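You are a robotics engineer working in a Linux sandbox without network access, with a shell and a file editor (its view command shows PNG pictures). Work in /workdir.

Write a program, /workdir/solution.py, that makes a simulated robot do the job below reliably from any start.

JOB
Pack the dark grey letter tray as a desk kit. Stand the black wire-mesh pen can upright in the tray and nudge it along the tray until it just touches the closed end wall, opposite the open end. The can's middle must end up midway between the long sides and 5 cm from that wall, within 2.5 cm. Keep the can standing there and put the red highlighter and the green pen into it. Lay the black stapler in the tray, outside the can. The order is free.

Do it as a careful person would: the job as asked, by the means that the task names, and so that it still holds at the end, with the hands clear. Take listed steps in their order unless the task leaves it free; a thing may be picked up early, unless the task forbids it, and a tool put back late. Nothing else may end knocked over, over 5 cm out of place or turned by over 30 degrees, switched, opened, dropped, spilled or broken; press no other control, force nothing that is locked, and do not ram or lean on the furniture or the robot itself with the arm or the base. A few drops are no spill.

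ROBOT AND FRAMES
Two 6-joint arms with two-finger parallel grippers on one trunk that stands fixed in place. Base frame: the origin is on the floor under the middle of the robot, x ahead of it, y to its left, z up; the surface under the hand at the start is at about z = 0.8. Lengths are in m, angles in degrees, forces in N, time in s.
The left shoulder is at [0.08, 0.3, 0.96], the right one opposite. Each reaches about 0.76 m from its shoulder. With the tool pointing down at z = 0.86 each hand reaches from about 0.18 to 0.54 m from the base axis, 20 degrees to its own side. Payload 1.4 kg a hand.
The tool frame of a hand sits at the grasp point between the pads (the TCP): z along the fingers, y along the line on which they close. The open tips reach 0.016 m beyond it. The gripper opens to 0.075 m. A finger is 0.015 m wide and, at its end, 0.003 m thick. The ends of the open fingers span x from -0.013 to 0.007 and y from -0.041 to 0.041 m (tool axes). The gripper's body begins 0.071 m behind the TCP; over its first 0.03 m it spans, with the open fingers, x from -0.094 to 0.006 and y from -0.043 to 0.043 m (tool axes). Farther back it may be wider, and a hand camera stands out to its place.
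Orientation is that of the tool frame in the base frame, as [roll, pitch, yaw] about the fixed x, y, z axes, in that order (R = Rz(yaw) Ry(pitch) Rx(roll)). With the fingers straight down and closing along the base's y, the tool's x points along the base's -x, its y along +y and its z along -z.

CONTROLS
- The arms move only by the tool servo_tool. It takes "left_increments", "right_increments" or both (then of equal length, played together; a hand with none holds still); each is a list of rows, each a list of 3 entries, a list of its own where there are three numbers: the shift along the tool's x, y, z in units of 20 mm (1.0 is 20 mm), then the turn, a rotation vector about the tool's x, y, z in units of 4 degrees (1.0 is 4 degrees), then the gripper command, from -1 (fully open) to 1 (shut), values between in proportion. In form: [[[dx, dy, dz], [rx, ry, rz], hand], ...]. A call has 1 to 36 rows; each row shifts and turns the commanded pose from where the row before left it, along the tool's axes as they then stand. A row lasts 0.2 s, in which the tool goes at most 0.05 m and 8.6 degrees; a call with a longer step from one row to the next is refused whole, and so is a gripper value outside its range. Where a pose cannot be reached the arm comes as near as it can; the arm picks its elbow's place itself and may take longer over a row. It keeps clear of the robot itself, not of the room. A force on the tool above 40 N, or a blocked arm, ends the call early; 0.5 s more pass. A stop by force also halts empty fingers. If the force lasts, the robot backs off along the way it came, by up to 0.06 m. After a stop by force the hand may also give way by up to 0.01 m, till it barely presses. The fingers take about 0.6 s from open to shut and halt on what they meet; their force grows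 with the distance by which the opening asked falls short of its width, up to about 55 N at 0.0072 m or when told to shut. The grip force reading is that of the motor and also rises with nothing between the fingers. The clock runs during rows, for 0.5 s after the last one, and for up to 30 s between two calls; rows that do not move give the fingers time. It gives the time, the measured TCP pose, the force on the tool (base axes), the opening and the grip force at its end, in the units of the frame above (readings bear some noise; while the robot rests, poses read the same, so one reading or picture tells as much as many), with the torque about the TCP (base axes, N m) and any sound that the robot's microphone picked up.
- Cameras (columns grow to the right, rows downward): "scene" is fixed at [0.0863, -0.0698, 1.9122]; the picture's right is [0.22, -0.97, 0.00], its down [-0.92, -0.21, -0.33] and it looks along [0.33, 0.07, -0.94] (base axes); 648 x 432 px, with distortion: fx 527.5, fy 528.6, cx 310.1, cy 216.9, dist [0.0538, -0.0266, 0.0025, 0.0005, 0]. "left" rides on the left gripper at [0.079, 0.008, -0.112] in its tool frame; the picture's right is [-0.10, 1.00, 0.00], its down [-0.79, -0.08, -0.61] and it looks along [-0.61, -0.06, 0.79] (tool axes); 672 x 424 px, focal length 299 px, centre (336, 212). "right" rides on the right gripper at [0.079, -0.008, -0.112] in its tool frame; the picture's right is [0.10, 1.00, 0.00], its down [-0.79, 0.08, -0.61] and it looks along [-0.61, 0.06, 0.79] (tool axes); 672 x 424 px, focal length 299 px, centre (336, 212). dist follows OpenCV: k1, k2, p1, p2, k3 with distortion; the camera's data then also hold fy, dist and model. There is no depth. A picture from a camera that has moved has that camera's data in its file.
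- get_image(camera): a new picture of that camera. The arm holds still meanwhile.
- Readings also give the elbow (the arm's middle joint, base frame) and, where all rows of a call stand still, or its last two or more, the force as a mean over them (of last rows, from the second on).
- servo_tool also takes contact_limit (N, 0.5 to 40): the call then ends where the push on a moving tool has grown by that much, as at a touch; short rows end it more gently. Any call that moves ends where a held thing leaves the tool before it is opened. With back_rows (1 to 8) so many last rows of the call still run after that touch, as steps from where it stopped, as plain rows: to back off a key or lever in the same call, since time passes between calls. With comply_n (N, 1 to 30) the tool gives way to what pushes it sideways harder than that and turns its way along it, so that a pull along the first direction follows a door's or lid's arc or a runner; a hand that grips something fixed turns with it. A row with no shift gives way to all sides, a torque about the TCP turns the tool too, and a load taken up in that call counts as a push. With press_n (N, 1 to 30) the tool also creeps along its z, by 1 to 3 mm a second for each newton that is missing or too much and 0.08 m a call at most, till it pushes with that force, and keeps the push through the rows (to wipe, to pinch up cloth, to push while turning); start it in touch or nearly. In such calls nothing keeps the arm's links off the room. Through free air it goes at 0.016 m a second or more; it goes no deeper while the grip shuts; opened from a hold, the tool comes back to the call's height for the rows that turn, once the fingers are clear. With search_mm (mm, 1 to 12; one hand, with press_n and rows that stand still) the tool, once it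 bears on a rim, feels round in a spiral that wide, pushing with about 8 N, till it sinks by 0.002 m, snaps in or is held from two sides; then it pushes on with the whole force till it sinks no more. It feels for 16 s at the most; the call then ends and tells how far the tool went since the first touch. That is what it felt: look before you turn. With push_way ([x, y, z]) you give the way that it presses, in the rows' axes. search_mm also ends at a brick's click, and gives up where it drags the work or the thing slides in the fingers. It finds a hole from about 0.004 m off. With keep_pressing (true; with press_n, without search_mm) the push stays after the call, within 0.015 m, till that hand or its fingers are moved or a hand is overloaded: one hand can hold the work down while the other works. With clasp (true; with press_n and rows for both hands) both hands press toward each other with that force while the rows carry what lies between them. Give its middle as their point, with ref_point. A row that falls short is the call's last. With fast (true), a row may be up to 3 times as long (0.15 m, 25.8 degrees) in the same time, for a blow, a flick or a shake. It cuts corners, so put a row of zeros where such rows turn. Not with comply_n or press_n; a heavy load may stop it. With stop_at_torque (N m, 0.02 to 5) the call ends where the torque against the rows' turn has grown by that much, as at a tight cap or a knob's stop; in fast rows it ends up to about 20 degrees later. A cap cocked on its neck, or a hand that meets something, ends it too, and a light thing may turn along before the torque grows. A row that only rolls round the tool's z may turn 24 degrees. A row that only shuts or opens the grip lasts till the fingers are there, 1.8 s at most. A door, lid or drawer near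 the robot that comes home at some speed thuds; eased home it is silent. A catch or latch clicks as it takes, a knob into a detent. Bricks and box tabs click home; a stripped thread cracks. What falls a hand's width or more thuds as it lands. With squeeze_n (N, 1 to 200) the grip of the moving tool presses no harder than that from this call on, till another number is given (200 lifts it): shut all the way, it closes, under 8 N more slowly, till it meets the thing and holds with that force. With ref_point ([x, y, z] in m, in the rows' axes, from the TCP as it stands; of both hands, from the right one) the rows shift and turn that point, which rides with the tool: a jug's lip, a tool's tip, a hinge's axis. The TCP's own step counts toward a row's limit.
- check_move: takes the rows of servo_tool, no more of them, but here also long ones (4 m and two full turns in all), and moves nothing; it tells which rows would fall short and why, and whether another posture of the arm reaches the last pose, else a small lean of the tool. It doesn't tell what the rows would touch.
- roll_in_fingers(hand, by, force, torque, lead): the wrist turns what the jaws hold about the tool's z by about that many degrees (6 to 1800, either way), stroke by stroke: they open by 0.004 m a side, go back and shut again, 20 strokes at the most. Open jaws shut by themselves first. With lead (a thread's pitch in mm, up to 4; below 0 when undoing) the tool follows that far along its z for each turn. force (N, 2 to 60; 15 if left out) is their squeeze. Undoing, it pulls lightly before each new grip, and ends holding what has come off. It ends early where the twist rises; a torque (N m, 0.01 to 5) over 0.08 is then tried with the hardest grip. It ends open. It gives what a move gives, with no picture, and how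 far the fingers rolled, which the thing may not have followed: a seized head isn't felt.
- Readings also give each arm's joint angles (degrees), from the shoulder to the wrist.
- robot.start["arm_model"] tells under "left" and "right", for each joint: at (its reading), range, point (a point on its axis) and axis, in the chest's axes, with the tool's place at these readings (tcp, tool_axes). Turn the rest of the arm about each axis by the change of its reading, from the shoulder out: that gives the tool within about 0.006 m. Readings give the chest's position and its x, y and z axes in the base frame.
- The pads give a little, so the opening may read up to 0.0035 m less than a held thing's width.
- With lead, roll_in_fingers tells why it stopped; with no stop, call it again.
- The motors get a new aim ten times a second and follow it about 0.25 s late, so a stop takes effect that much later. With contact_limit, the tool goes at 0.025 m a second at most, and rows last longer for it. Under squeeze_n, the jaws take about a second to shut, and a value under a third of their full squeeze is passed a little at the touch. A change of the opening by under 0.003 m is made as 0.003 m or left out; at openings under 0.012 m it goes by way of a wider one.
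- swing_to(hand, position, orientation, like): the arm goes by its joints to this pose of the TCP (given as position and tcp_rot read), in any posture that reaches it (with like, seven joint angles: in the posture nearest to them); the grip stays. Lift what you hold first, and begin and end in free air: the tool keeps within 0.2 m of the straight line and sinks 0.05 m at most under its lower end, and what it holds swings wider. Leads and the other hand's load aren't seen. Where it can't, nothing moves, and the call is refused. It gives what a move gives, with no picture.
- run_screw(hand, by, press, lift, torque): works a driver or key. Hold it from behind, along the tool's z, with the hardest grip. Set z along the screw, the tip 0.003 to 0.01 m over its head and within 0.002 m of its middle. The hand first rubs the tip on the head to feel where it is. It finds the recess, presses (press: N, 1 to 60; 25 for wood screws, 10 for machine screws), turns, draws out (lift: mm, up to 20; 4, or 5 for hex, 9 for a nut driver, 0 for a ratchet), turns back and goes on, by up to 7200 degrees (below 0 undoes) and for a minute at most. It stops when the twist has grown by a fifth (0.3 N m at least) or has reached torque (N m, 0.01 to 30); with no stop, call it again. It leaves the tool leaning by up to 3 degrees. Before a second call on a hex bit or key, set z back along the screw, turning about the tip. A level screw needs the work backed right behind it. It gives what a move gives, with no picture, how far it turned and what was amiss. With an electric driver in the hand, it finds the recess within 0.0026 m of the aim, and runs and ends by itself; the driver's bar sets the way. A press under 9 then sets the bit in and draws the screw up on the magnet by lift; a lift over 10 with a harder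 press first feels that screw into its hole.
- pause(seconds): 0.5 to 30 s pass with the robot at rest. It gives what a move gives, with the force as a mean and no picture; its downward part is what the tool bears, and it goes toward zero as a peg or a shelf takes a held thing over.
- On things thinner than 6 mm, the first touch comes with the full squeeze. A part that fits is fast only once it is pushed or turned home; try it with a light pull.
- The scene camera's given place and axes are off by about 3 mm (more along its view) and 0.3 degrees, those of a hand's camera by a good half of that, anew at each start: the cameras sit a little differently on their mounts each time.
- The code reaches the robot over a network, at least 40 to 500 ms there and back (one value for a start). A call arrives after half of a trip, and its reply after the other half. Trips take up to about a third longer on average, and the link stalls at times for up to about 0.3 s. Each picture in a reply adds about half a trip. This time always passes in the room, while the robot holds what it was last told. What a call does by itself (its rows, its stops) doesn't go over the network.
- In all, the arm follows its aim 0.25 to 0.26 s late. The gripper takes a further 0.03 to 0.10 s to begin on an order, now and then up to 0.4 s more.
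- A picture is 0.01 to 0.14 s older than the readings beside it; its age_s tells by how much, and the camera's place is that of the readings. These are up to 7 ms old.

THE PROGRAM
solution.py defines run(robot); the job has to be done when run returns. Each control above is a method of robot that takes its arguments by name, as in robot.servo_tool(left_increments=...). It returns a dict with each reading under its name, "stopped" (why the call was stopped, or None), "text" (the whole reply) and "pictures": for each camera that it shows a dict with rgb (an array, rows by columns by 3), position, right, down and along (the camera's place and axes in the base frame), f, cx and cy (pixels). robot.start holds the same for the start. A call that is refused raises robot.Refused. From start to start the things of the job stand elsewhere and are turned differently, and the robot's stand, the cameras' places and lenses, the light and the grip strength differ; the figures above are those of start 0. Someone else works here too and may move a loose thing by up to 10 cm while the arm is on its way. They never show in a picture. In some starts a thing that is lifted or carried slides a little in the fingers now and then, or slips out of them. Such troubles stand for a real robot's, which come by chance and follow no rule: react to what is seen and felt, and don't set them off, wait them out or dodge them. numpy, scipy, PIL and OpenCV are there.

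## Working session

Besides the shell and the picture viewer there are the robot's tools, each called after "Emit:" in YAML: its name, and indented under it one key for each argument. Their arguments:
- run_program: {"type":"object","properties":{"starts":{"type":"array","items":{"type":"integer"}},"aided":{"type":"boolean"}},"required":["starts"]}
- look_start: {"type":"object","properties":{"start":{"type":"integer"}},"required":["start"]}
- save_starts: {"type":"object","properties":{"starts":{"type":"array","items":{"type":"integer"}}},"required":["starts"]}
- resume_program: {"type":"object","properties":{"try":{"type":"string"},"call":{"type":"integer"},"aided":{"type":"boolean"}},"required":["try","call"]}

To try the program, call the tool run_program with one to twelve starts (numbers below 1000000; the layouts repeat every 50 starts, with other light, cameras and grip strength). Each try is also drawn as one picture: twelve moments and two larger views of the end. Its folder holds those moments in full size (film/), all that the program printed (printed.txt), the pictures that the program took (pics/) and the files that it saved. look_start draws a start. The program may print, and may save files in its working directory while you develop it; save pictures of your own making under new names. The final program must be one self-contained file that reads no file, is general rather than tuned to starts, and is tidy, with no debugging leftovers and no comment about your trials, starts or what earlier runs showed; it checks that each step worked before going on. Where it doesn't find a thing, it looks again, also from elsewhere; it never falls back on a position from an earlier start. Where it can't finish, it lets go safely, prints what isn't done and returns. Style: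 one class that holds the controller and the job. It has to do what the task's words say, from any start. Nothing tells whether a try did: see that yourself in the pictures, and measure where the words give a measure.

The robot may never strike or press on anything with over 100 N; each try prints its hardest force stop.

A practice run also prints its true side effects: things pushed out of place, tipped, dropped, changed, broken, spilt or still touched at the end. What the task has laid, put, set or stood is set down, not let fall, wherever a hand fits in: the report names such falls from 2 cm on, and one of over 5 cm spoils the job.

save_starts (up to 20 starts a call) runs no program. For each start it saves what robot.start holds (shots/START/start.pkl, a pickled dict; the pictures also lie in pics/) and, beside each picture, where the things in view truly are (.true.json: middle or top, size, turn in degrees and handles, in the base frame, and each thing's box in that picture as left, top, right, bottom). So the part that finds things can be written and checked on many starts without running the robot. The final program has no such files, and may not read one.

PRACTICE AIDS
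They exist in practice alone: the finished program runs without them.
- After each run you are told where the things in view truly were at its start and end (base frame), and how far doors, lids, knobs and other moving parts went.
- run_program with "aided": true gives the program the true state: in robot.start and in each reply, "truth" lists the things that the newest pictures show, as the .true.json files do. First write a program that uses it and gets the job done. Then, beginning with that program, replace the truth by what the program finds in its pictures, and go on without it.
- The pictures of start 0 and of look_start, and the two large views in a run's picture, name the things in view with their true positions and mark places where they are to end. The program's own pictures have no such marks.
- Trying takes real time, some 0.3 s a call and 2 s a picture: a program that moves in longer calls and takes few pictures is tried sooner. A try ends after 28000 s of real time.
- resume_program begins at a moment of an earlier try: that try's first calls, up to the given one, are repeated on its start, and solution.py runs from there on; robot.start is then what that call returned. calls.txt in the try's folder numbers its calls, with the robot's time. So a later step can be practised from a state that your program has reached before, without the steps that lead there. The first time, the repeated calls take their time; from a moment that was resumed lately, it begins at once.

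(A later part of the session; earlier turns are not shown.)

```bash
cd /workdir && cat src/d_job.py
```

```text
    # ------------------------------------------------------------------ grasps and places

    def grasps(self, name):
        """The tool poses of a hold in the thing's frame, and what each costs."""
        tip = DOWN @ pose(z=-FINGERTIP)
        if name == 'can':
            tilt, side = grid(np.arange(0, 73, 4.), [-1, 1])
            depth = np.interp(tilt, [0, 25, 45, 65, 72], [0.022, 0.025, 0.025, 0.018, 0.014])
            ahead = np.interp(tilt, [0, 25, 45, 65, 72], [-0.01, 0, 0.013, 0.024, 0.027])
            cost = ((tilt - 25) / 35) ** 2
            return pose(ahead, side * 0.037, CAN_HEIGHT - depth, pitch=-tilt) @ tip, cost
        if name == 'flank':
            heading, lean = grid([0, 180], np.arange(-20, 51, 10.))
            height = CAN_RADIUS + 0.014 + 0.006 * np.abs(np.sin(np.radians(lean)))
            return inv(LYING) @ pose(x=-0.006, yaw=heading) @ pose(z=height, pitch=-lean) @ tip, 2 + (lean / 30) ** 2
        length, width, _ = SIZES[name]
        if name == 'stapler':
            heading, along, lean = grid([0, 180], [-0.04, -0.026, -0.012, 0, 0.015, 0.03], [-20, -10, 0, 10, 20, 30, 38, 44, 49, 53, 57])
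            height = np.interp(lean, [30, 53], [0.026, 0.034])
            cost = ((along - 0.004) / 0.03) ** 2 + (lean / 55) ** 2
            return pose(yaw=heading) @ pose(along, 0, height, pitch=-lean) @ tip, cost
        end = length / 2 - (0.023 if name == 'pen' else 0.018)
        heading, along, lean, aside = grid([0, 180], [end, 0], [-24, -16, -8, 0, 12, 24, 36, 46], [-14, -7, 0, 7, 14])
        sine = np.abs(np.sin(np.radians([aside, lean])))
        depth = width / 2 - (width / 2 + 0.003) * sine[0] - 0.005 * sine[1]
        cost = (aside / (500 * width + 6)) ** 2 + (lean / 50) ** 2
        return pose(z=width / 2, yaw=heading, roll=aside) @ pose(along, 0, -depth, pitch=-lean) @ tip, cost

    def rate_stands(self, arm, hold, frames, grasps, held):
        """Cost [grasp, frame] of taking or setting down a thing at the frames, the tool poses and the ways out."""
        name, level = hold.thing, upright(frames @ inv(hold.rest))
        tools = frames @ pose(yaw=hold.spins)[:, None, None] @ grasps[:, None]
        ways = hold.lift * np.where(level[:, None], [0, 0, 1], 0.6 * frames[:, :3, 2] + [0, 0, 0.2])
        width, touch = hold.release if held else hold.opening, ('table', 'floor', 'gear', name)
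        cost = self.rate(arm, tools, width, touch, name if held else None, grasps[:, None], ways)
        if not level.all():
            cost += self.rate(arm, tools, width, (name,)) / 4 + self.rate(arm, shift(ways) @ tools, width, (name,)) / 4
        best = cost.argmin(0)[None]
        return (np.take_along_axis(cost, best, 0)[0], np.take_along_axis(tools, best[..., None, None], 0)[0],
                np.broadcast_to(ways, cost.shape[1:] + (3,)))

    def free_side(self, arm):
        """Where in the can a pen goes: away from the other pen or, if it is the first, away from the hand."""
        can, sides = spot(self.things['can']), circle(0.011, 0, 24)
        taken = [apply(self.things[name], self.balls(name)[0]) for name in PENS if name in self.done] or [arm.root[None]]
        return sides[norm((can + sides[:, None] - taken[0])[..., :2], axis=-1).min(1).argmax()]

    def rate_insertions(self, arm, name, grasps, count):
        """Cost [grasp, try] of holding a pen in the can with its tip on the bottom, the tool poses and the ways out.

        The tip passes the rim close to the middle, a little on the hand's side, as a pen droops away from the hand.
        """
        length, width, _ = SIZES[name]
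        can = spot(self.things['can'])
        heading = bearing(can - arm.root)
        ends = apply(inv(grasps), [[-length / 2, 0, width / 2], [length / 2, 0, width / 2]])
        tip = ends[np.arange(len(ends)), ends[..., 0].argmax(1)]
        down = (2 * tip - ends.sum(1)) / length
        hanging = pose(pitch=-np.degrees(np.arctan2(down[:, 0], down[:, 2]))) @ DOWN @ shift(-(tip - 0.045 * down))
        turn, pitch, roll = np.random.default_rng(1).normal(0, [20, 10, 6], (count, 3)).T
        frames = pose(*(can + self.free_side(arm) + [0, 0, CAN_FLOOR + 0.049]), heading + turn, pitch, roll)
        ways = spot(pose(*can, heading) @ pose(-0.004, 0, CAN_HEIGHT)) - spot(frames @ pose(z=-0.045))
        ways = np.broadcast_to(0.115 * ways / norm(ways, axis=1, keepdims=True), (len(grasps), count, 3))
        tools = frames @ hanging[:, None]
        cost = self.rate(arm, tools, HOLDS[name].release, ('pens', 'floor', 'table'), way=ways)
        return cost + (pitch ** 2 + roll ** 2) / 18 ** 2, tools, ways

    def rate_can_goals(self, arm, grasps):
        """Rates standing the can in the tray; it may lean a little at first, as it settles by itself."""
        places, costs = self.can_stands
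        index, lean = grid(np.arange(len(places)), [0, -4, 4, -8, -12])
        x, y, z = apply(self.things['tray'], places)[index].T
        frames = pose(x, y, z + CAN_RADIUS * np.abs(np.sin(np.radians(lean))), np.degrees(np.arctan2(y - arm.root[1], x - arm.root[0])), lean)
        cost, tools, ways = self.rate_stands(arm, HOLDS['can'], frames, grasps, True)
        return cost + costs[index] + (lean / 7) ** 2, tools, ways

    def rate_stapler_goals(self, arm, grasps, count):
        """Rates laying the stapler in the tray, narrowing in on the best spots, which the arm keeps for next time.

        A spot is x, y and turn in the tray, a lean, and a little height that the stapler has left to settle by itself.
        """
        centres, radius = self.balls('stapler')
        high = np.array([0.13, 0.085, 180, 12, 0.01])
        spots = np.vstack([arm.spots, self.random.uniform(-high, high, (12 * count, 5)) * [1, 1, 1, 0.5, 1]])
        rounds = []
        for spread in (0.3, 0.15, 0.08, 0.04, 0):
            x, y, yaw, lean, hover = spots.T
            height = np.maximum(hover, 0) + SIZES['stapler'][0] / 2 * np.abs(np.sin(np.radians(lean)))
            frames = pose(x, y, TRAY_FLOOR + height, yaw, lean)
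            settled = apply(self.things['tray'] @ pose(x, y, TRAY_FLOOR, yaw), centres)
            gap = self.distance(settled, ('table', 'floor', 'stapler')).min(1) - radius
            keep = np.flatnonzero(self.in_tray(settled).all(1) & (gap > 0.008) & (height < 0.018))[:count + len(arm.spots)]
            cost, tools, ways = self.rate_stands(arm, HOLDS['stapler'], self.things['tray'] @ frames[keep], grasps, True)
            cost += (np.maximum(1 - gap / 0.04, 0) ** 2 + (height / 0.009) ** 2)[keep]
            rounds.append((cost, tools, ways, spots[None, keep]))
            cost, tools, ways, (spots,) = [np.concatenate(part, 1) for part in zip(*rounds)]
            best = spots[np.argsort(cost.min(0))[:8]]
            rated, spots = spots, self.random.normal(np.tile(best, (count, 1)), spread * high * [1, 1, 0.5, 3, 4])
        arm.spots = rated[np.unique(cost.argmin(1)[cost.min(1) < UNFIT])]
        return cost, tools, ways

    def rate_goals(self, arm, name, grasps):
        """Cost [grasp, try] of bringing a thing to where the job wants it, the tool poses and the ways out."""
        count = 40 if len(grasps) > 1 else 300
        if name in PENS:
            return self.rate_insertions(arm, name, grasps, count)
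        return self.rate_can_goals(arm, grasps) if name == 'can' else self.rate_stapler_goals(arm, grasps, 2 * count)

    def free_stands(self, hold, count):
        """Frames on bare table, among the job's things, where a thing can wait for a new grasp."""
        x, y, yaw = self.random.uniform([self.front, -0.25, 0], [0.62, 0.3, 360], (40 * count, 3)).T
        frames = pose(x, y, TABLE, yaw) @ hold.rest
        centres, radius = self.balls(hold.thing)
        points = apply(frames, centres)
        gap = self.distance(points, ('table', hold.thing)).min(1) - radius
        good = (gap > 0.03) & (points[..., 0].min(1) > self.front) & (self.from_clutter(points).min(1) > radius + 0.03)
        good &= frames[:, 0, 2] < 0.3
        reach = np.max([norm((spot(frames) - arm.root)[:, :2], axis=1) for arm in self.arms], 0)
        order = np.argsort(reach + self.random.uniform(0, 0.12, len(reach)))
        return frames[order[good[order]][:count]]

    def plan(self, name):
        """The arm and the hold to take a thing, the grasps with their further costs, and a place to wait if needed."""
        place, (grasps, own) = self.things[name][None], self.grasps(name)
        if name == 'can':
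            self.can_stands = self.rate_can_stands()
        goals = [own + self.rate_goals(arm, name, grasps)[0].min(1, initial=np.inf) for arm in self.arms]
        plans = []

        def offer(arm, hold, grasps, further, stands=None):
            cost = (self.rate_stands(arm, hold, place, grasps, False)[0] + further).min(0)
            plans.append(Record(cost=cost.min(), arm=arm, hold=hold, grasps=grasps, further=further[:, cost.argmin()],
                                stands=stands if stands is None else stands[[cost.argmin()]]))

        for arm, goal in zip(self.arms, goals):
            offer(arm, HOLDS[name], grasps, goal[:, None])
        for first in [name] + ['flank'] * (not upright(place[0])):
            stands = self.free_stands(HOLDS[first], 30 if name == 'can' else 250)
            if len(stands) and min(plan.cost for plan in plans) > 3:
                second = np.min([goal[:, None] + self.rate_stands(arm, HOLDS[name], stands, grasps, False)[0]
                                 for arm, goal in zip(self.arms, goals)], (0, 1))
                firsts, costs = self.grasps(first)
                for arm in self.arms:
                    rates = self.rate_stands(arm, HOLDS[first], stands, firsts, False)[0]
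                    offer(arm, HOLDS[first], firsts, costs[:, None] + rates + second + 1.5, stands)
        plan = min(plans, key=lambda plan: plan.cost)
        if plan.cost > 1.5 * UNFIT:
            raise RuntimeError('found no way to move the ' + name)
        return plan

    # ------------------------------------------------------------------ steps

    def doubted(self, name):
        """Whether a hand has missed a thing at the place where it is believed to be."""
        return any(name == other and norm(spot(self.things[name]) - place) < 0.012 for other, place in self.doubts)

    def confirm(self, arm, view, name):
        """Raises if a hand's view shows that a thing has gone. A place that has been doubted and checked is trusted."""
        fit = view.fits.get(name)
        if fit and fit.seen > 0.25 and fit.score < 0.15 and not self.doubted(name):
            arm.doubt = arm.doubt + np.diag(OFFSET_SPREAD ** 2) / 4
            self.doubts.append((name, spot(self.things[name])))
            raise RuntimeError('the %s hand does not see the %s where it was' % (arm.name, name))

    def approach(self, arm, name, tool, way):
        """Goes to the free end of the way to a tool pose at a thing, making sure that nothing has been moved.

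        Returns a function that gives the run of poses down to the thing, wherever that is then believed to be.
        """
        tie = inv(self.things[name]) @ tool

        def run():
            return self.way_out(arm, self.things[name] @ tie, way)[::-1]

        self.confirm(arm, self.show(arm, name, self.inverse(arm, run()[0])), name)
        self.travel(arm, self.inverse(arm, run()[0]))
        view = self.look()
        for other, frame in self.resting().items():
            fit = self.refine(view, other, frame, 0.004, 2)
            if self.scores.get(other, 0) > LOOKS[other].found and fit.seen > 0.6 and fit.score < 0.5 * self.scores[other]:
                raise RuntimeError('the %s is no longer where it was' % other)
        return run

    def short_of(self, arm, poses):
        """How far the hand stands short of the last of some poses, along the way that they take."""
        way = spot(poses[0]) - spot(poses[-1])
        return (spot(self.forward(arm, self.measure(arm))) - spot(poses[-1])) @ way / norm(way)

    def land(self, arm, poses, press):
        """Follows the last part of a run to `press` beyond its end. Returns how far the hand ends short of the end."""
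        self.slide(arm, poses[10:14], 0.008)
        self.slide(arm, pose(z=[0, -press / 2, -press]) @ poses[13:], 0.006, press > 0)
        return self.short_of(arm, poses[12:])

    def descend(self, arm, name, run, press):
        """Follows a run down, sighting the thing on the way, and lands. Returns how far the hand ends short."""
        for leg, pace, limit in ((slice(0, 7), 0.012, 0.015), (slice(6, 11), 0.008, 0.025)):
            self.slide(arm, run()[leg], pace)
            if name:
                if self.short_of(arm, run()[leg]) > limit:
                    arm.lag = np.zeros(6)
                    raise RuntimeError('the %s hand met something on its way down' % arm.name)
                self.confirm(arm, self.sight(arm, name), name)
        return self.land(arm, run(), press)

    def pinch(self, arm, name, run):
        """Comes down on a lying pen till the fingertips feel the table, and shuts them. Returns the opening."""
        short, poses = self.descend(arm, name, run, 0.006), run()
        if 0.005 < short < 0.022:
            # The table came early, so the pen lies nearer to the hand camera than it looked.
            line = poses[-1, :3, :3] @ HAND_CAMERA
            poses = shift(line * short / line[2]) @ poses
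            self.slide(arm, poses[:9:-1])
            short = self.land(arm, poses, 0.006)
        if short > 0.014:
            raise RuntimeError('the fingers met something on the way to the ' + name)
        opening = self.jaws(arm, 0, squeeze_n=HOLDS[name].squeeze)
        for lift in (0.001, 0.004):
            # A fingertip that has caught on an edge comes free when it no longer presses down.
            if opening > HOLDS[name].span[1]:
                self.slide(arm, np.array([self.forward(arm, arm.angles), pose(z=short + lift) @ poses[-1]]), 0.004, True)
                opening = self.jaws(arm, 0)
        return opening

    def pick(self, name, plan):
        """Takes a thing and lifts it."""
        arm, hold = plan.arm, plan.hold
        cost, tools, ways = self.rate_stands(arm, hold, self.things[name][None], plan.grasps, False)
        best = np.argmin(cost[:, 0] + plan.further)
        self.jaws(arm, hold.opening)
        run = self.approach(arm, name, tools[best, 0], ways[best, 0])
        if name in PENS:
            opening = self.pinch(arm, name, run)
        elif self.descend(arm, name, run, 0.018 * (hold is HOLDS['flank'])) < 0.014:
            opening = self.jaws(arm, 0, squeeze_n=hold.squeeze)
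        else:
            raise RuntimeError('the fingers met something on the way to the ' + name)
        if not hold.span[0] < opening < hold.span[1]:
            self.jaws(arm, hold.opening)
            raise RuntimeError('the fingers missed the ' + name)
        grasp = plan.grasps[best]
        arm.load = Record(name=name, hold=hold, grasp=grasp, planned=grasp, origin=self.things[name])
        self.withdraw(arm, [0, 0, hold.lift])
        self.sight_load(arm)

    def unload(self, arm):
        """Notes that the load has left the fingers where it is now."""
        load, arm.load = arm.load, None
        frame = self.forward(arm, self.measure(arm)) @ inv(load.grasp)
        middle = apply(frame, self.balls(load.name)[0]).mean(0)
        height = TABLE + TRAY_FLOOR * self.in_tray(middle[None])[0]
        self.things[load.name] = pose(*middle[:2], height, bearing(frame[:3, :3] @ load.hold.rest[0, :3])) @ load.hold.rest

    def choose_place(self, arm, stands, limit=1.5 * UNFIT):
        """The tool pose that sets the load down at its goal, or on the best of the stands, and the way out from it."""
        name, grasp = arm.load.name, arm.load.grasp[None]
        if stands is None:
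            cost, tools, ways = self.rate_goals(arm, name, grasp)
        else:
            cost, tools, ways = self.rate_stands(arm, arm.load.hold, stands, grasp, True)
        if cost.min(initial=np.inf) > limit:
            raise RuntimeError('found no way to set the %s down' % name)
        best = np.argmin(cost[0] + norm(self.inverse(arm, tools[0]) - arm.angles, axis=1) / 200)
        return tools[0, best], ways[0, best]

    def put(self, arm, stands):
        """Sets the load down at its goal, or on one of the stands, choosing anew if it has slid in the fingers."""
        anchor = 'can' if stands is None and arm.load.name in PENS else 'tray'
        for _ in range(3):
            tool, way = self.choose_place(arm, stands)
            run = self.approach(arm, anchor, tool, way)
            if self.sight_load(arm) < 0.008:
                break
        self.descend(arm, anchor, run, 0.004 if anchor == 'can' else 0.006)
        self.release(arm, way)

    def set_down(self, arm, stands):
        """Sets the load straight down on one of the stands, without relying on the hand camera."""
        tool, way = self.choose_place(arm, stands, 5 * UNFIT)
        run = self.way_out(arm, tool, way)[::-1]
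        self.travel(arm, self.inverse(arm, run[0]))
        self.descend(arm, None, lambda: run, 0.01)
        self.release(arm, way)

    def set_aside(self, arm):
        """Puts the load back where and as it was taken, or on bare table."""
        self.rise(arm)
        arm.load.grasp = arm.load.planned
        view = self.look()
        for name, frame in self.resting().items():
            if name == 'tray' or not self.in_tray(spot(frame)):
                self.locate(view, name)
        self.set_down(arm, np.concatenate([[arm.load.origin], self.free_stands(arm.load.hold, 100)]))

    def release(self, arm, way):
        """Opens the fingers and draws them off the load."""
        opening = arm.load.hold.release
        self.unload(arm)
        self.jaws(arm, opening)
        self.withdraw(arm, way)

    def move(self, name):
        """Carries a thing to its goal, or to a place from where that can be done."""
        plan = self.plan(name)
        self.pick(name, plan)
        if plan.hold is HOLDS['flank']:
            self.set_down(plan.arm, plan.stands)
        else:
            self.put(plan.arm, plan.stands)
        if plan.stands is None:
            self.done.add(name)

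    @staticmethod
    def contacts(points, lateral, top):
        """Where along x the middle of a can at y = `lateral` stands when each point meets it; -1 if it never does."""
        ahead, aside, up = np.moveaxis(points, -1, 0)
        chord = CAN_RADIUS ** 2 - (aside - lateral) ** 2
        return np.where((chord > 0) & (up < top), ahead + np.sqrt(np.abs(chord)), -1)

    def rate_pushers(self, arm, frame, length, settings):
        """Costs and poses of hands behind the can, in a frame under the can with x along the push.

        Each row of `settings` holds tilt, swing, roll, opening and height of the tips. A good hand meets
        the can at two places, which keeps it on course even if the height is a little off, and meets it squarely.
        """
        tilt, swing, roll, width, height = settings.T
        heading = bearing(spot(frame) - arm.root) - bearing(frame[:3, 0]) - swing / 3
        tools = pose(0, 0, height, heading, -tilt, swing) @ DOWN @ pose(z=-FINGERTIP, yaw=roll)
        cost = np.full(len(tools), np.inf)
        near = np.flatnonzero(self.leeway(arm, frame @ pose(x=-0.035) @ tools) > -8)
        fingers = apply(tools[near], self.finger_points(width[near], 20)).astype(np.float32)
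        laterals = np.arange(-0.032, 0.033, 0.002, np.float32)
        curves = np.array([[self.contacts(fingers, lateral, CAN_HEIGHT + error).max(1) for lateral in laterals]
                           for error in (-0.004, 0.004)])
        guides = (np.minimum(curves[:, :-8], curves[:, 8:]) - curves[:, 4:-4]).min(0)
        best, each = guides.argmax(0) + 4, np.arange(len(near))
        guide, lateral, (short, tall) = guides.max(0), laterals[best], curves[:, best, each]
        level = fingers[each, self.contacts(fingers, lateral[:, None], CAN_HEIGHT).argmax(1), 2]
        ramp = (tall - short) / 0.008
        good = (guide > 0.0005) & (guide < 0.008) & (ramp < 2.2) & (np.abs(short) < 0.1)
        tools[near] = pose(-(short + tall) / 2, -lateral) @ tools[near]
        near = near[good]
        cost[near] = (0.6 * ramp ** 2 + (level / 0.09) ** 2 + 1.5 * np.maximum(1 - guide / 0.003, 0) ** 2)[good]
        cost[near] += self.rate(arm, frame @ pose(x=-RUN_UP) @ tools[near], width[near], ('can', 'pens', 'table')) / 2
        cost[near] += self.rate(arm, frame @ pose(x=length) @ tools[near], width[near], ('can', 'pens', 'table'))
        return cost, tools

    def push_end(self, aside):
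        return spot(self.things['tray'] @ pose(CAN_AT_WALL + OVERSHOOT, aside, TRAY_FLOOR))

    def plan_push(self, start, aside=0):
        """The best hand to push a can from `start` to the closed end, `aside` of its middle, with pose and opening."""
        end = self.push_end(aside)
        frame, length = pose(*start[:2], end[2], bearing(end - start)), norm((end - start)[:2])
        low, high = np.array([[0, -55, -112, 0.025, 0.03], [85, 55, 112, 0.06, CAN_HEIGHT - 0.008]])
        believed, self.things['can'] = self.things['can'], frame
        options = []
        for arm in self.arms:
            settings = self.random.uniform(low, high, (4000, 5))
            for spread in (0.1, 0.05, 0.025, 0):
                cost, tools = self.rate_pushers(arm, frame, length, settings)
                best = np.argsort(cost)[:12]
                options.append(Record(cost=cost[best[0]] + (aside / 0.008) ** 2, arm=arm, tool=frame @ tools[best[0]],
                                      width=settings[best[0], 3], way=frame[:3, 0], aside=aside))
                settings = np.clip(self.random.normal(np.tile(settings[best], (30, 1)), spread * (high - low)), low, high)
        self.things['can'] = believed
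        return min(options, key=lambda option: option.cost)

    def rate_can_stands(self):
        """Places in the tray from which the can may be nudged home, and the cost of each nudge."""
        places, costs = [], []
        for slant, length in ((0, 0.068), (0, 0.05), (30, 0.068), (-30, 0.068), (52, 0.072), (-52, 0.072)):
            places.append(spot(pose(CAN_AT_WALL, 0, TRAY_FLOOR, slant) @ pose(-length)))
            push = self.plan_push(apply(self.things['tray'], places[-1])[0])
            costs.append(min(push.cost, UNFIT) + (slant / 35) ** 2 + 0.5 * (length < 0.06))
        return np.array(places), np.array(costs) - min(costs)

    def shortfall(self, push):
        """How far the hand, as it truly stands, leaves the can short of the end of a push."""
        tool = inv(pose(*self.push_end(push.aside), bearing(push.way))) @ self.forward(push.arm, self.measure(push.arm))
        return -self.contacts(apply(tool, self.finger_points(push.width, 20)), 0, CAN_HEIGHT).max()

    def can_is_home(self, gap):
        """Whether the can stands midway between the long sides and within `gap` of the closed end."""
        x, y, _ = spot(inv(self.things['tray']) @ self.things['can'])
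        return x > CAN_AT_WALL - gap and abs(y) < 0.012 + gap

    def nudge(self):
        """Pushes the standing can along the tray until it meets the closed end; stands it anew if it can't be pushed."""
        start = spot(self.things['can'])
        x, y, _ = spot(inv(self.things['tray']) @ self.things['can'])
        asides = np.r_[0, -0.008, 0.008, y + (CAN_AT_WALL + OVERSHOOT - x) * np.array([-1.4, -0.6, 0, 0.6, 1.4])]
        push = min((self.plan_push(start, aside) for aside in asides if abs(aside) < 0.016), key=lambda push: push.cost)
        if push.cost > 4 and self.can_is_home(LOOSE_TOUCH):
            self.done.add('nudge')
        elif push.cost < UNFIT:
            self.push_can(push, start)
            self.done.add('nudge')
        else:
            self.move('can')

    def push_can(self, push, start):
        arm, lift = push.arm, [0, 0, TABLE + CAN_HEIGHT + 0.06 - spot(push.tool)[2]]
        self.jaws(arm, push.width)
        run = self.approach(arm, 'can', shift(-RUN_UP * push.way) @ push.tool, lift)
        if self.descend(arm, 'can', run, 0) > 0.014:
            raise RuntimeError('the fingers met something beside the can')
        way = max(((self.push_end(push.aside) - place) * [1, 1, 0] for place in (start, spot(self.things['can']))), key=norm)
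        poses = shift(np.linspace(0, way + RUN_UP * push.way, 16)) @ run()[-1]
        self.slide(arm, poses[:4], 0.005)
        self.slide(arm, poses[3:12], 0.005)
        self.slide(arm, poses[11:], 0.003, True)
        short = self.shortfall(push) - OVERSHOOT
        if 0.001 < short < 0.015:
            self.slide(arm, shift(np.linspace(0, (short + 0.002) * push.way, 4)) @ poses[-1], 0.003, True)
        self.things['can'] = self.things['tray'] @ pose(CAN_AT_WALL, push.aside, TRAY_FLOOR)
        self.withdraw(arm, -0.012 * push.way)
        self.withdraw(arm, lift)
```

```bash
cd /workdir && cat src/e_tail.py && cat dev/mock.py dev/f1.py dev/debug.py dev/build.sh
```

```text
    # ------------------------------------------------------------------ the job

    def in_tray(self, points):
        return 'tray' in self.things and (np.abs(apply(inv(self.things['tray']), points)[..., :2]) < TRAY_INSIDE).all(-1)

    def check(self, name, place, reach, hands=2):
        """Looks for a thing around a place with the hand cameras, first in the views that this survey has taken."""
        if any(self.locate(view, name, place, reach) for view in self.close_ups):
            return True
        around = np.vstack([circle(0.09, 0, 12), circle(0.04, 0.03, 8), circle(0.05, 0.11, 6)])
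        for arm in sorted(self.arms, key=lambda arm: norm(place - arm.root))[:hands]:
            self.travel(arm, self.viewpoint(arm, name, place + around))
            self.close_ups.append(self.sight(arm, 'tray', alone=True))
            self.park(arm)
            if self.locate(self.close_ups[-1], name, place, reach):
                return True
        return False

    def find(self, scene, name):
        """Finds a thing anew. A hand has to see it where one missed it before or where the scene camera sees poorly."""
        def place():
            return ground(name, self.things[name])

        def dim():
            return name in ('can', 'stapler') and (self.in_tray(place()) or not upright(self.things[name]))

        before, wrong = dict(self.things), []
        if name in before and dim() and self.check(name, place(), 0.08):
            return
        while len(wrong) < 3 and self.locate(scene, name, wrong=wrong):
            if not (dim() or self.doubted(name)) or self.check(name, place(), 0.08):
                return
            wrong.append(place())
            self.things = dict(before)
        if name in before and self.check(name, place(), 0.15):
            return
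        self.things.pop(name, None)
        self.done.discard(name)
        if self.tries['search', name] < 3:
            self.tries['search', name] += 1
            any(self.check(name, np.array([x, y, TABLE]), 0.18, 1) for x in (0.4, 0.62) for y in (0, 0.25, -0.25))

    def calibrate(self):
        """Shows the tray to both hands, to learn where they truly are and which of its ends is closed."""
        views = [self.look()]
        for arm in self.arms:
            toward = bearing(spot(self.things['tray']) - arm.root)
            for side in (-1, 1):
                near = np.array([toward + 12 * side, 20 + 10 * side, 85, 40 - 15 * side, -15 * side, 25 * side])
                views.append(self.show(arm, 'tray', near))
            self.park(arm)
        frames = [fit.frame for view in views for fit in self.search(view, 'tray')[:2]]
        best = max(frames, key=lambda frame: sum(self.refine(view, 'tray', frame, 0.008, 2).whole for view in views))
        if norm(apply(best, [[0.1, 0, 0]]) - apply(self.things['tray'], [[0.1, 0, 0]])) > 0.02:
            self.things['tray'] = self.refine(views[0], 'tray', best, 0.008, 2).frame
            for arm in self.arms:
                arm.doubt = arm.doubt + np.diag(OFFSET_SPREAD ** 2) / 2

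    def survey(self):
        """Finds all things anew, with the arms out of the way, and strikes out the steps that no longer hold."""
        for arm in self.arms:
            self.park(arm)
        scene, self.close_ups = self.look(), []
        for name in LOOKS:
            self.find(scene, name)
            frame = self.things.get(name)
            if frame is None or not (self.in_tray(spot(frame)) and (name in PENS or upright(frame))):
                self.done.discard(name)
        if 'tray' not in self.things:
            raise RuntimeError('the tray was not found')
        self.scores = {name: self.refine(scene, name, frame, 0.004, 2).score for name, frame in self.resting().items()}
        self.front = self.front or min(spot(frame)[0] for frame in self.things.values())
        self.first_places = {**self.things, **self.first_places}
        self.map_clutter(scene)
        first_check = self.tries['nudge'] < 2 and not self.done & set(SIZES)
        if 'can' not in self.done or not self.can_is_home(TOUCH if first_check else LOOSE_TOUCH):
            self.done.discard('nudge')

    def recover(self):
        """Frees the hands after a trouble."""
        for arm in self.arms:
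            if arm.load:
                self.set_aside(arm)
            elif arm.width == 0:
                self.jaws(arm, 0.045)

    def next_step(self):
        """The first step that is still open and can be tried, or None."""
        for step in STEPS:
            ready = (step in self.things or step == 'nudge') and (step in ('can', 'stapler') or 'can' in self.done)
            if ready and step not in self.done and self.tries[step] < 8:
                return step
        return None

    def run(self):
        for _ in range(30):
            try:
                self.recover()
                self.survey()
                step = self.next_step() if self.tries['calibration'] else 'calibration'
                if step is None:
                    break
                self.tries[step] += 1
                if step == 'calibration':
                    self.calibrate()
                elif step == 'nudge':
                    self.nudge()
                else:
                    self.move(step)
            except (RuntimeError, self.robot.Refused) as trouble:
                print('Trouble:', trouble)
        try:
            self.recover()
            for arm in self.arms:
                self.park(arm)
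        except (RuntimeError, self.robot.Refused) as trouble:
            print('Trouble:', trouble)
        left = [step for step in STEPS if step not in self.done]
        print('Not done: ' + ', '.join(left) if left else 'The desk kit is packed.')


def run(robot):
    DeskKit(robot).run()
import sys,time,pickle;sys.path.insert(0,'/workdir/dev')
from load import *
from tab import truth,start
class Mock(DeskKit):
    pivot=0;flank=False
    def command(s,arm,rows,**k): s.rows+=len(rows)
    def measure(s,arm): return arm.angles.copy() if hasattr(arm,'angles') else DeskKit.measure(s,arm)
    def jaws(s,arm,w,**k): arm.width=w;return (0.07 if s.flank else 0.006) if s.cur=='can' else SIZES[s.cur][1]
    def sight(s,arm,target,**k): return Record(fits={})
    def refine(s,*a): return Record(seen=0,score=0)
    def look(s,arm=None):
        v=DeskKit.look(s,arm)
        if arm: v.mount=s.mounts[arm.name];v.hidden=s.masks[arm.name].copy()
        return v
    def sight_load(s,arm):
        if s.fresh and s.pivot and arm.load.name!='stapler': arm.load.grasp=arm.load.grasp@pose(pitch=s.pivot)
        s.fresh=False;return 0
    def choose_place(s,arm,stands,*a):
        t,w=DeskKit.choose_place(s,arm,stands,*a);f=t@inv(arm.load.grasp)
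        s.o+=f' L{np.degrees(np.arccos(min(f[2,2],1))):.0f}' if arm.load.name not in PENS else ''
        s.o+=f' g{s.clearance(arm,s.inverse(arm,t)[None],arm.load.hold.release,touch=("table","floor","pens"))[0]*1e3:.0f} r{s.leeway(arm,t):.0f}' if stands is None else ''
        return t,w
    def push_can(s,p,start): s.push=p;DeskKit.push_can(s,p,start)
def kit(i,things=None):
    st=start(i%40);s=Mock(Record(start=st,get_image=lambda camera:st));s.rows=0;s.things=things or true_things(truth(i));s.o=f'{i:2d} '
    vs={a.name:DeskKit.look(s,a) for a in s.arms};s.mounts={k:v.mount for k,v in vs.items()};s.masks={k:v.hidden for k,v in vs.items()}
    s.front=min(spot(s.things[n])[0] for n in SIZES);s.first_places=dict(s.things);s.map_clutter(s.look())
    for a in s.arms: s.park(a)
    return s
def move(s,n):
    s.cur=n;s.o+='|'+n[:3]
    for k in range(4):
        p=s.plan(n);s.o+=f' {p.arm.name[0]}{p.cost:.1f}';s.fresh=True;s.flank=p.hold is HOLDS['flank'];s.o+='F'*s.flank;s.pick(n,p);g=p.arm.load.grasp
        s.o+=f'({np.degrees(np.arccos(-g[2,2])):.0f}'+(f',{(g@[0,0,FINGERTIP,1])[0]*g[1,1]*1e3:.0f})' if n=='stapler' else ')');(s.set_down if s.flank else s.put)(p.arm,p.stands)
        s.park(p.arm)
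        if p.stands is None: s.done.add(n);break
    else: s.o+=' LOOP'
def job(i,things=None,steps=STEPS):
    s=kit(i,things);t0=time.time()
    for n in steps:
        try:
            if n=='nudge':
                s.cur='can';s.nudge();p=s.push;s.o+=f'|nudge {p.arm.name[0]}{p.cost:.1f}'
                for a in s.arms: s.park(a)
            else: move(s,n)
        except RuntimeError as e:
            s.o+=' FAIL '+str(e)
            for a in s.arms: a.load=None;a.angles=a.rest.copy()
    print(s.o,f't{time.time()-t0:.0f}',flush=True)
    return s
if __name__=='__main__':
    import os;Mock.pivot=float(os.environ.get('PIVOT',0))
    for i in map(int,sys.argv[1:]): job(i)
from mock import *
rng=np.random.default_rng(int(sys.argv[1]))
def fallen(s,rng):
    while True:
        a=spot(s.things['can']);b=spot(s.things['tray'])
        p=a+(b-a)*rng.uniform(0,1)**3+np.r_[rng.normal(0,0.06,2),0];yaw=rng.uniform(0,360)
        f=pose(p[0],p[1],TABLE+TRAY_FLOOR*s.in_tray(p[None])[0],yaw)@pose(-CAN_HEIGHT/2,0,CAN_RADIUS,pitch=90)
        c,r=s.balls('can')
        if (s.distance(apply(f,c),('can','table','floor'))-r).min()>0 and s.from_clutter(p)>0.04: return f,p,yaw
if __name__=='__main__':
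  for i in rng.permutation(40)[:int(sys.argv[2])]:
    s=kit(i);s.can_stands=s.rate_can_stands();cs=s.can_stands;s.rate_can_stands=lambda:cs;c0=s.things['can']
    o=''
    for k in range(4):
        s.things['can']=c0;f,p,yaw=fallen(s,rng);s.things['can']=f
        try: pl=s.plan('can');r='%s%.1f%s'%(pl.arm.name[0],pl.cost,'' if pl.stands is None else 'F' if pl.hold is HOLDS['flank'] else 's')
        except RuntimeError: r='FAIL'
        o+=' | %s %4.0f %s %s'%((p[:2]*1e3).round(),(yaw+180)%360-180,'T' if s.in_tray(p[None])[0] else ' ',r)
    print(i,o,flush=True)


import pickle, traceback, time as _time
NAMES = {'can': 'pen pot', 'highlighter': 'highlighter', 'pen': 'pen', 'stapler': 'stapler'}
np.set_printoptions(suppress=True, linewidth=200, precision=3)
LOG = open('log.txt', 'w')


def say(*a):
    print(*a, file=LOG, flush=True)


def mm(v):
    return '[%s]' % ' '.join('%.0f' % x for x in np.asarray(v) * 1e3)


class Tap:
    def __init__(s, robot):
        s.r, s.start, s.truth, s.calls, s.last, s.time = robot, robot.start, {}, 0, None, 0
        s.held, s.Refused = None, robot.Refused
        s.note(robot.start)
        if 'arm_model' not in s.start or len(s.start.get('pictures', {})) < 3:
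            s.start = dict(robot.start, arm_model={'left': {'point': [[0.06, 0.3, -0.0409], [0.08, 0.3, 0.0], [0.08, 0.3, 0.0], [0.1986, 0.3003, 0.2359], [0.4409, 0.3008, 0.1658], [0.4811, 0.3009, 0.0921], [0.4419, 0.3006, 0.0565]]}, 'right': {'point': [[0.06, -0.3, -0.0409], [0.08, -0.2999, 0.0], [0.08, -0.2999, 0.0], [0.1993, -0.2993, 0.2355], [0.4412, -0.2982, 0.1641], [0.4797, -0.2981, 0.0896], [0.4398, -0.2985, 0.0548]]}})
            s.start['pictures'] = {c: s.get_image(camera=c)['pictures'][c] for c in ('scene', 'left', 'right')}

    def note(s, reply):
        s.last = reply
        s.time = reply.get('time', s.time)
        for t in reply.get('truth', []):
            old = s.truth.get(t['name'])
            s.truth[t['name']] = t
            if old and t['name'] != s.held and t['name'] not in ('stapler arm', 'top letter tray'):
                a, b = [np.array(v.get('centre', v.get('top'))) for v in (old, t)]
                if norm(a - b) > 0.0018:
                    say('  MOVED #%d' % s.calls, t['name'], mm(a), 'by', mm(b - a), 'yaw', old.get('yaw'), t.get('yaw'), 'tilt', t.get('tilt'))
        return reply

    def __getattr__(s, name):
        def call(**k):
            s.calls += 1
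            return s.note(getattr(s.r, name)(**k))
        return call


class Debug(DeskKit):
    def __init__(s, robot):
        s.data, s.moves = [], []
        DeskKit.__init__(s, Tap(robot))

    def true(s):
        T, out = s.robot.truth, {}
        t = T.get('letter tray') or T.get('top letter tray')
        if t:
            c = t.get('centre', t.get('top'))
            out['tray'] = pose(c[0], c[1], 0.8, t['yaw'] + 90)
        for n, k in NAMES.items():
            if k in T:
                out[n] = pose(*T[k]['centre'][:2], T[k]['foot_top_z'][0], T[k]['yaw'])
        return out

    def tell(s, name):
        t = s.robot.truth.get(NAMES.get(name, 'letter tray'))
        return t and '%s yaw %s tilt %s foot %s' % (mm(t.get('centre', t.get('top'))), t.get('yaw'), t.get('tilt'), t.get('foot_top_z', [0])[0])

    def err(s, name, frame):
        T = s.true()
        if name not in T:
            return ''
        return mm((spot(frame) - spot(T[name]))[:2]) + ('' if name == 'can' else '%+.0f' % bearing((inv(T[name]) @ frame)[:3, 0]))

    def where(s):
        return '<'.join(f.name for f in traceback.extract_stack()[-3:-9:-1] if f.name not in ('follow', 'slide', 'run', '<module>', 'command', 'sight', 'look', 'move'))[:32]

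    def look(s, arm=None):
        view = DeskKit.look(s, arm)
        cam = arm.name if arm else 'scene'
        tag = traceback.extract_stack()[-2].name
        if tag != 'viewpoint':
            s.data.append(dict(cam=cam, call=s.robot.calls, pic=s.robot.last['pictures'][cam], truth=dict(s.robot.truth), reading={k: v for k, v in s.reading.items() if k not in ('pictures', 'truth', 'text')},
                               things=dict(s.things), done=set(s.done), tag=tag, target=getattr(s, 'target', None), where=s.where(), scores=dict(s.scores), held=s.held() if tag == 'sight_load' else None,
                               arms=[dict(offset=a.offset.copy(), doubt=a.doubt.copy(), sighted=a.sighted, load=a.load and dict(vars(a.load))) for a in s.arms]))
        return view

    def held(s):
        return getattr(s, 'last_load', None)

    def held_err(s, arm, grasp):
        n = arm.load.name
        if NAMES[n] not in s.robot.truth:
            return ''
        t, f = s.robot.truth[NAMES[n]], s.forward(arm, s.measure(arm)) @ inv(grasp)
        c = apply(f, [[0, 0, {'can': 0.049, 'stapler': 0.016, 'pen': 0.005, 'highlighter': 0.0085}[n]]])[0]
        if n in PENS:
            return 'held-err %s slope %.0f/%.0f' % (mm(c - t['centre']), np.degrees(np.arcsin(abs(f[2, 0]))), np.degrees(np.arcsin(np.clip((t['foot_top_z'][1] - t['foot_top_z'][0] - 0.6 * SIZES[n][1]) / SIZES[n][0], 0, 1))))
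        return 'held-err %s tilt %.0f/%s' % (mm(c - t['centre']), np.degrees(np.arccos(f[2, 2].clip(-1, 1))), t.get('tilt'))

    def command(s, arm, rows, **k):
        s.robot.held = arm.load and NAMES[arm.load.name]
        try:
            DeskKit.command(s, arm, rows, **k)
        except RuntimeError:
            say('  STOP #%d' % s.robot.calls, s.where(), s.reading['text'][:300].replace('\n', ' | '))
            raise
        m, w = s.forward(arm, s.measure(arm)), s.forward(arm, arm.angles)
        s.moves.append(dict(arm=arm.name, call=s.robot.calls, aim=s.inverse(arm, arm.aim), got=s.inverse(arm, s.read_tool(arm)), slack=arm.slack.copy(), lag=arm.lag.copy(), want=arm.angles - arm.offset, rows=len(rows),
                            tag=s.where(), load=arm.load and dict(vars(arm.load)), truth=dict(s.robot.truth), joints=s.reading[arm.name + '_joint angles'], force=s.reading[arm.name + '_contact_force']))
        o = '    #%d t%.0f %s %s n%d at %s e%s a%.1f F%s w%.4f' % (s.robot.calls, s.robot.time, arm.name[0], s.where(), len(rows), mm(spot(m)), mm(spot(m) - spot(w)),
                                                  np.degrees(Rotation.from_matrix((inv(w) @ m)[:3, :3]).magnitude()), mm(np.array(s.reading[arm.name + '_contact_force']) / 1e3), s.reading[arm.name + '_opening'])
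        extra = s.reading['text'].split('time:')[0].strip()
        say(o, s.held_err(arm, arm.load.grasp) if arm.load else '', extra[:200] if extra not in ('', 'done') else '')

    def sight(s, arm, target, **k):
        before = s.forward(arm, s.measure(arm))
        s.target = target, k
        view = DeskKit.sight(s, arm, target, **k)
        say('  sight #%d' % s.robot.calls, arm.name[0], s.where(), view.angles.round().astype(int), 'off', arm.offset.round(1), 'jump', mm(spot(s.forward(arm, s.measure(arm))) - spot(before)),
            ' '.join('%s%s %.2f/%.1f%s' % ('*' * (n == target), n[:3], f.score, f.seen, s.err(n, s.things[n])) for n, f in view.fits.items()))
        return view

    def sight_load(s, arm):
        s.last_load = dict(vars(arm.load))
        try:
            r = DeskKit.sight_load(s, arm)
        finally:
            d = inv(arm.load.grasp) @ s.last_load['grasp']
            say('  load #%d' % s.robot.calls, arm.load.name, '%.2f/%.1f' % (s.judged.score, s.judged.seen), 'change', mm(spot(d)), Rotation.from_matrix(d[:3, :3]).as_euler('xyz', degrees=True).round(), 'before', s.held_err(arm, s.last_load['grasp']), 'after', s.held_err(arm, arm.load.grasp))
        return r

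    def judge(s, *a):
        s.judged = DeskKit.judge(s, *a)
        return s.judged

    def find_resting(s, *a):
        s.fit = DeskKit.find_resting(s, *a)
        return s.fit

    def locate(s, view, name, *a, **k):
        ok = DeskKit.locate(s, view, name, *a, **k)
        f = s.things.get(name)
        s.located.append('%s%s %s' % (name[:3], '^' * view.close, ('%.2f/%.1f%s%s' % (s.fit.score, s.fit.seen, s.err(name, f if upright(f) else f @ pose(z=0.049)), '' if upright(f) else ' FALLEN %.0f' % bearing(f[:3, 2])) if s.fit else 'in can') if ok else '-'))
        return ok

    def plan(s, name):
        p = DeskKit.plan(s, name)
        say('PLAN', name, 'FLANK' * (p.hold is HOLDS['flank']) + p.arm.name, round(p.cost, 1), 'stand', None if p.stands is None else mm(spot(p.stands[0])))
        return p

    def place(s, name):
        return spot(inv(s.things['tray']) @ s.things[name])

    def push_can(s, p, start):
        say('NUDGE from', mm(s.place('can')), p.arm.name[0], round(p.cost, 1), 'w%.0f' % (p.width * 1e3), 'a%.0f' % (p.aside * 1e3))
        say('  push', s.inverse(p.arm, p.tool).round(), mm(spot(p.tool)))
        DeskKit.push_can(s, p, start)

    def shortfall(s, push):
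        r = DeskKit.shortfall(s, push)
        say('  pushed_to %.1f' % (-r * 1e3))
        return r

    def land(s, arm, poses, press):
        r = DeskKit.land(s, arm, poses, press)
        say('  landed %.0f' % (r * 1e3))
        return r

    def release(s, arm, way):
        n = arm.load.name
        say('  release', n, s.tell(n))
        DeskKit.release(s, arm, way)
        say('  released', n, s.tell(n))

    def recover(s):
        DeskKit.recover(s)

    def survey(s):
        s.located = []
        try:
            DeskKit.survey(s)
        finally:
            T = s.true()
            say('SURVEY #%d' % s.robot.calls, ' | '.join(s.located), sorted(s.done), 'can in tray', mm(s.place('can')) if 'can' in s.things and 'tray' in s.things else '', 'true', mm(spot(inv(T['tray']) @ T['can'])) if 'can' in T and 'tray' in T else '')


_print = print


def print(*a, **k):
    if k or a[0] != 'Trouble:':
        _print(*a, **k)
    if not k:
        say('PRINT', *a)


def run(robot):
    job = Debug(robot)
    try:
        job.run()
    except Exception:
        say(traceback.format_exc())
        print(traceback.format_exc()[-600:])
    finally:
        pickle.dump((job.data, dict(job.robot.start), job.moves), open('data.pkl', 'wb'))
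#!/bin/sh
cd /workdir; cat src/a_head.py src/b_motion.py src/c_vision.py src/d_job.py src/e_tail.py > solution.py
[ "$1" = debug ] && cat dev/debug.py >> solution.py
python3 -c "import ast;ast.parse(open('solution.py').read())"; wc -l solution.py
```

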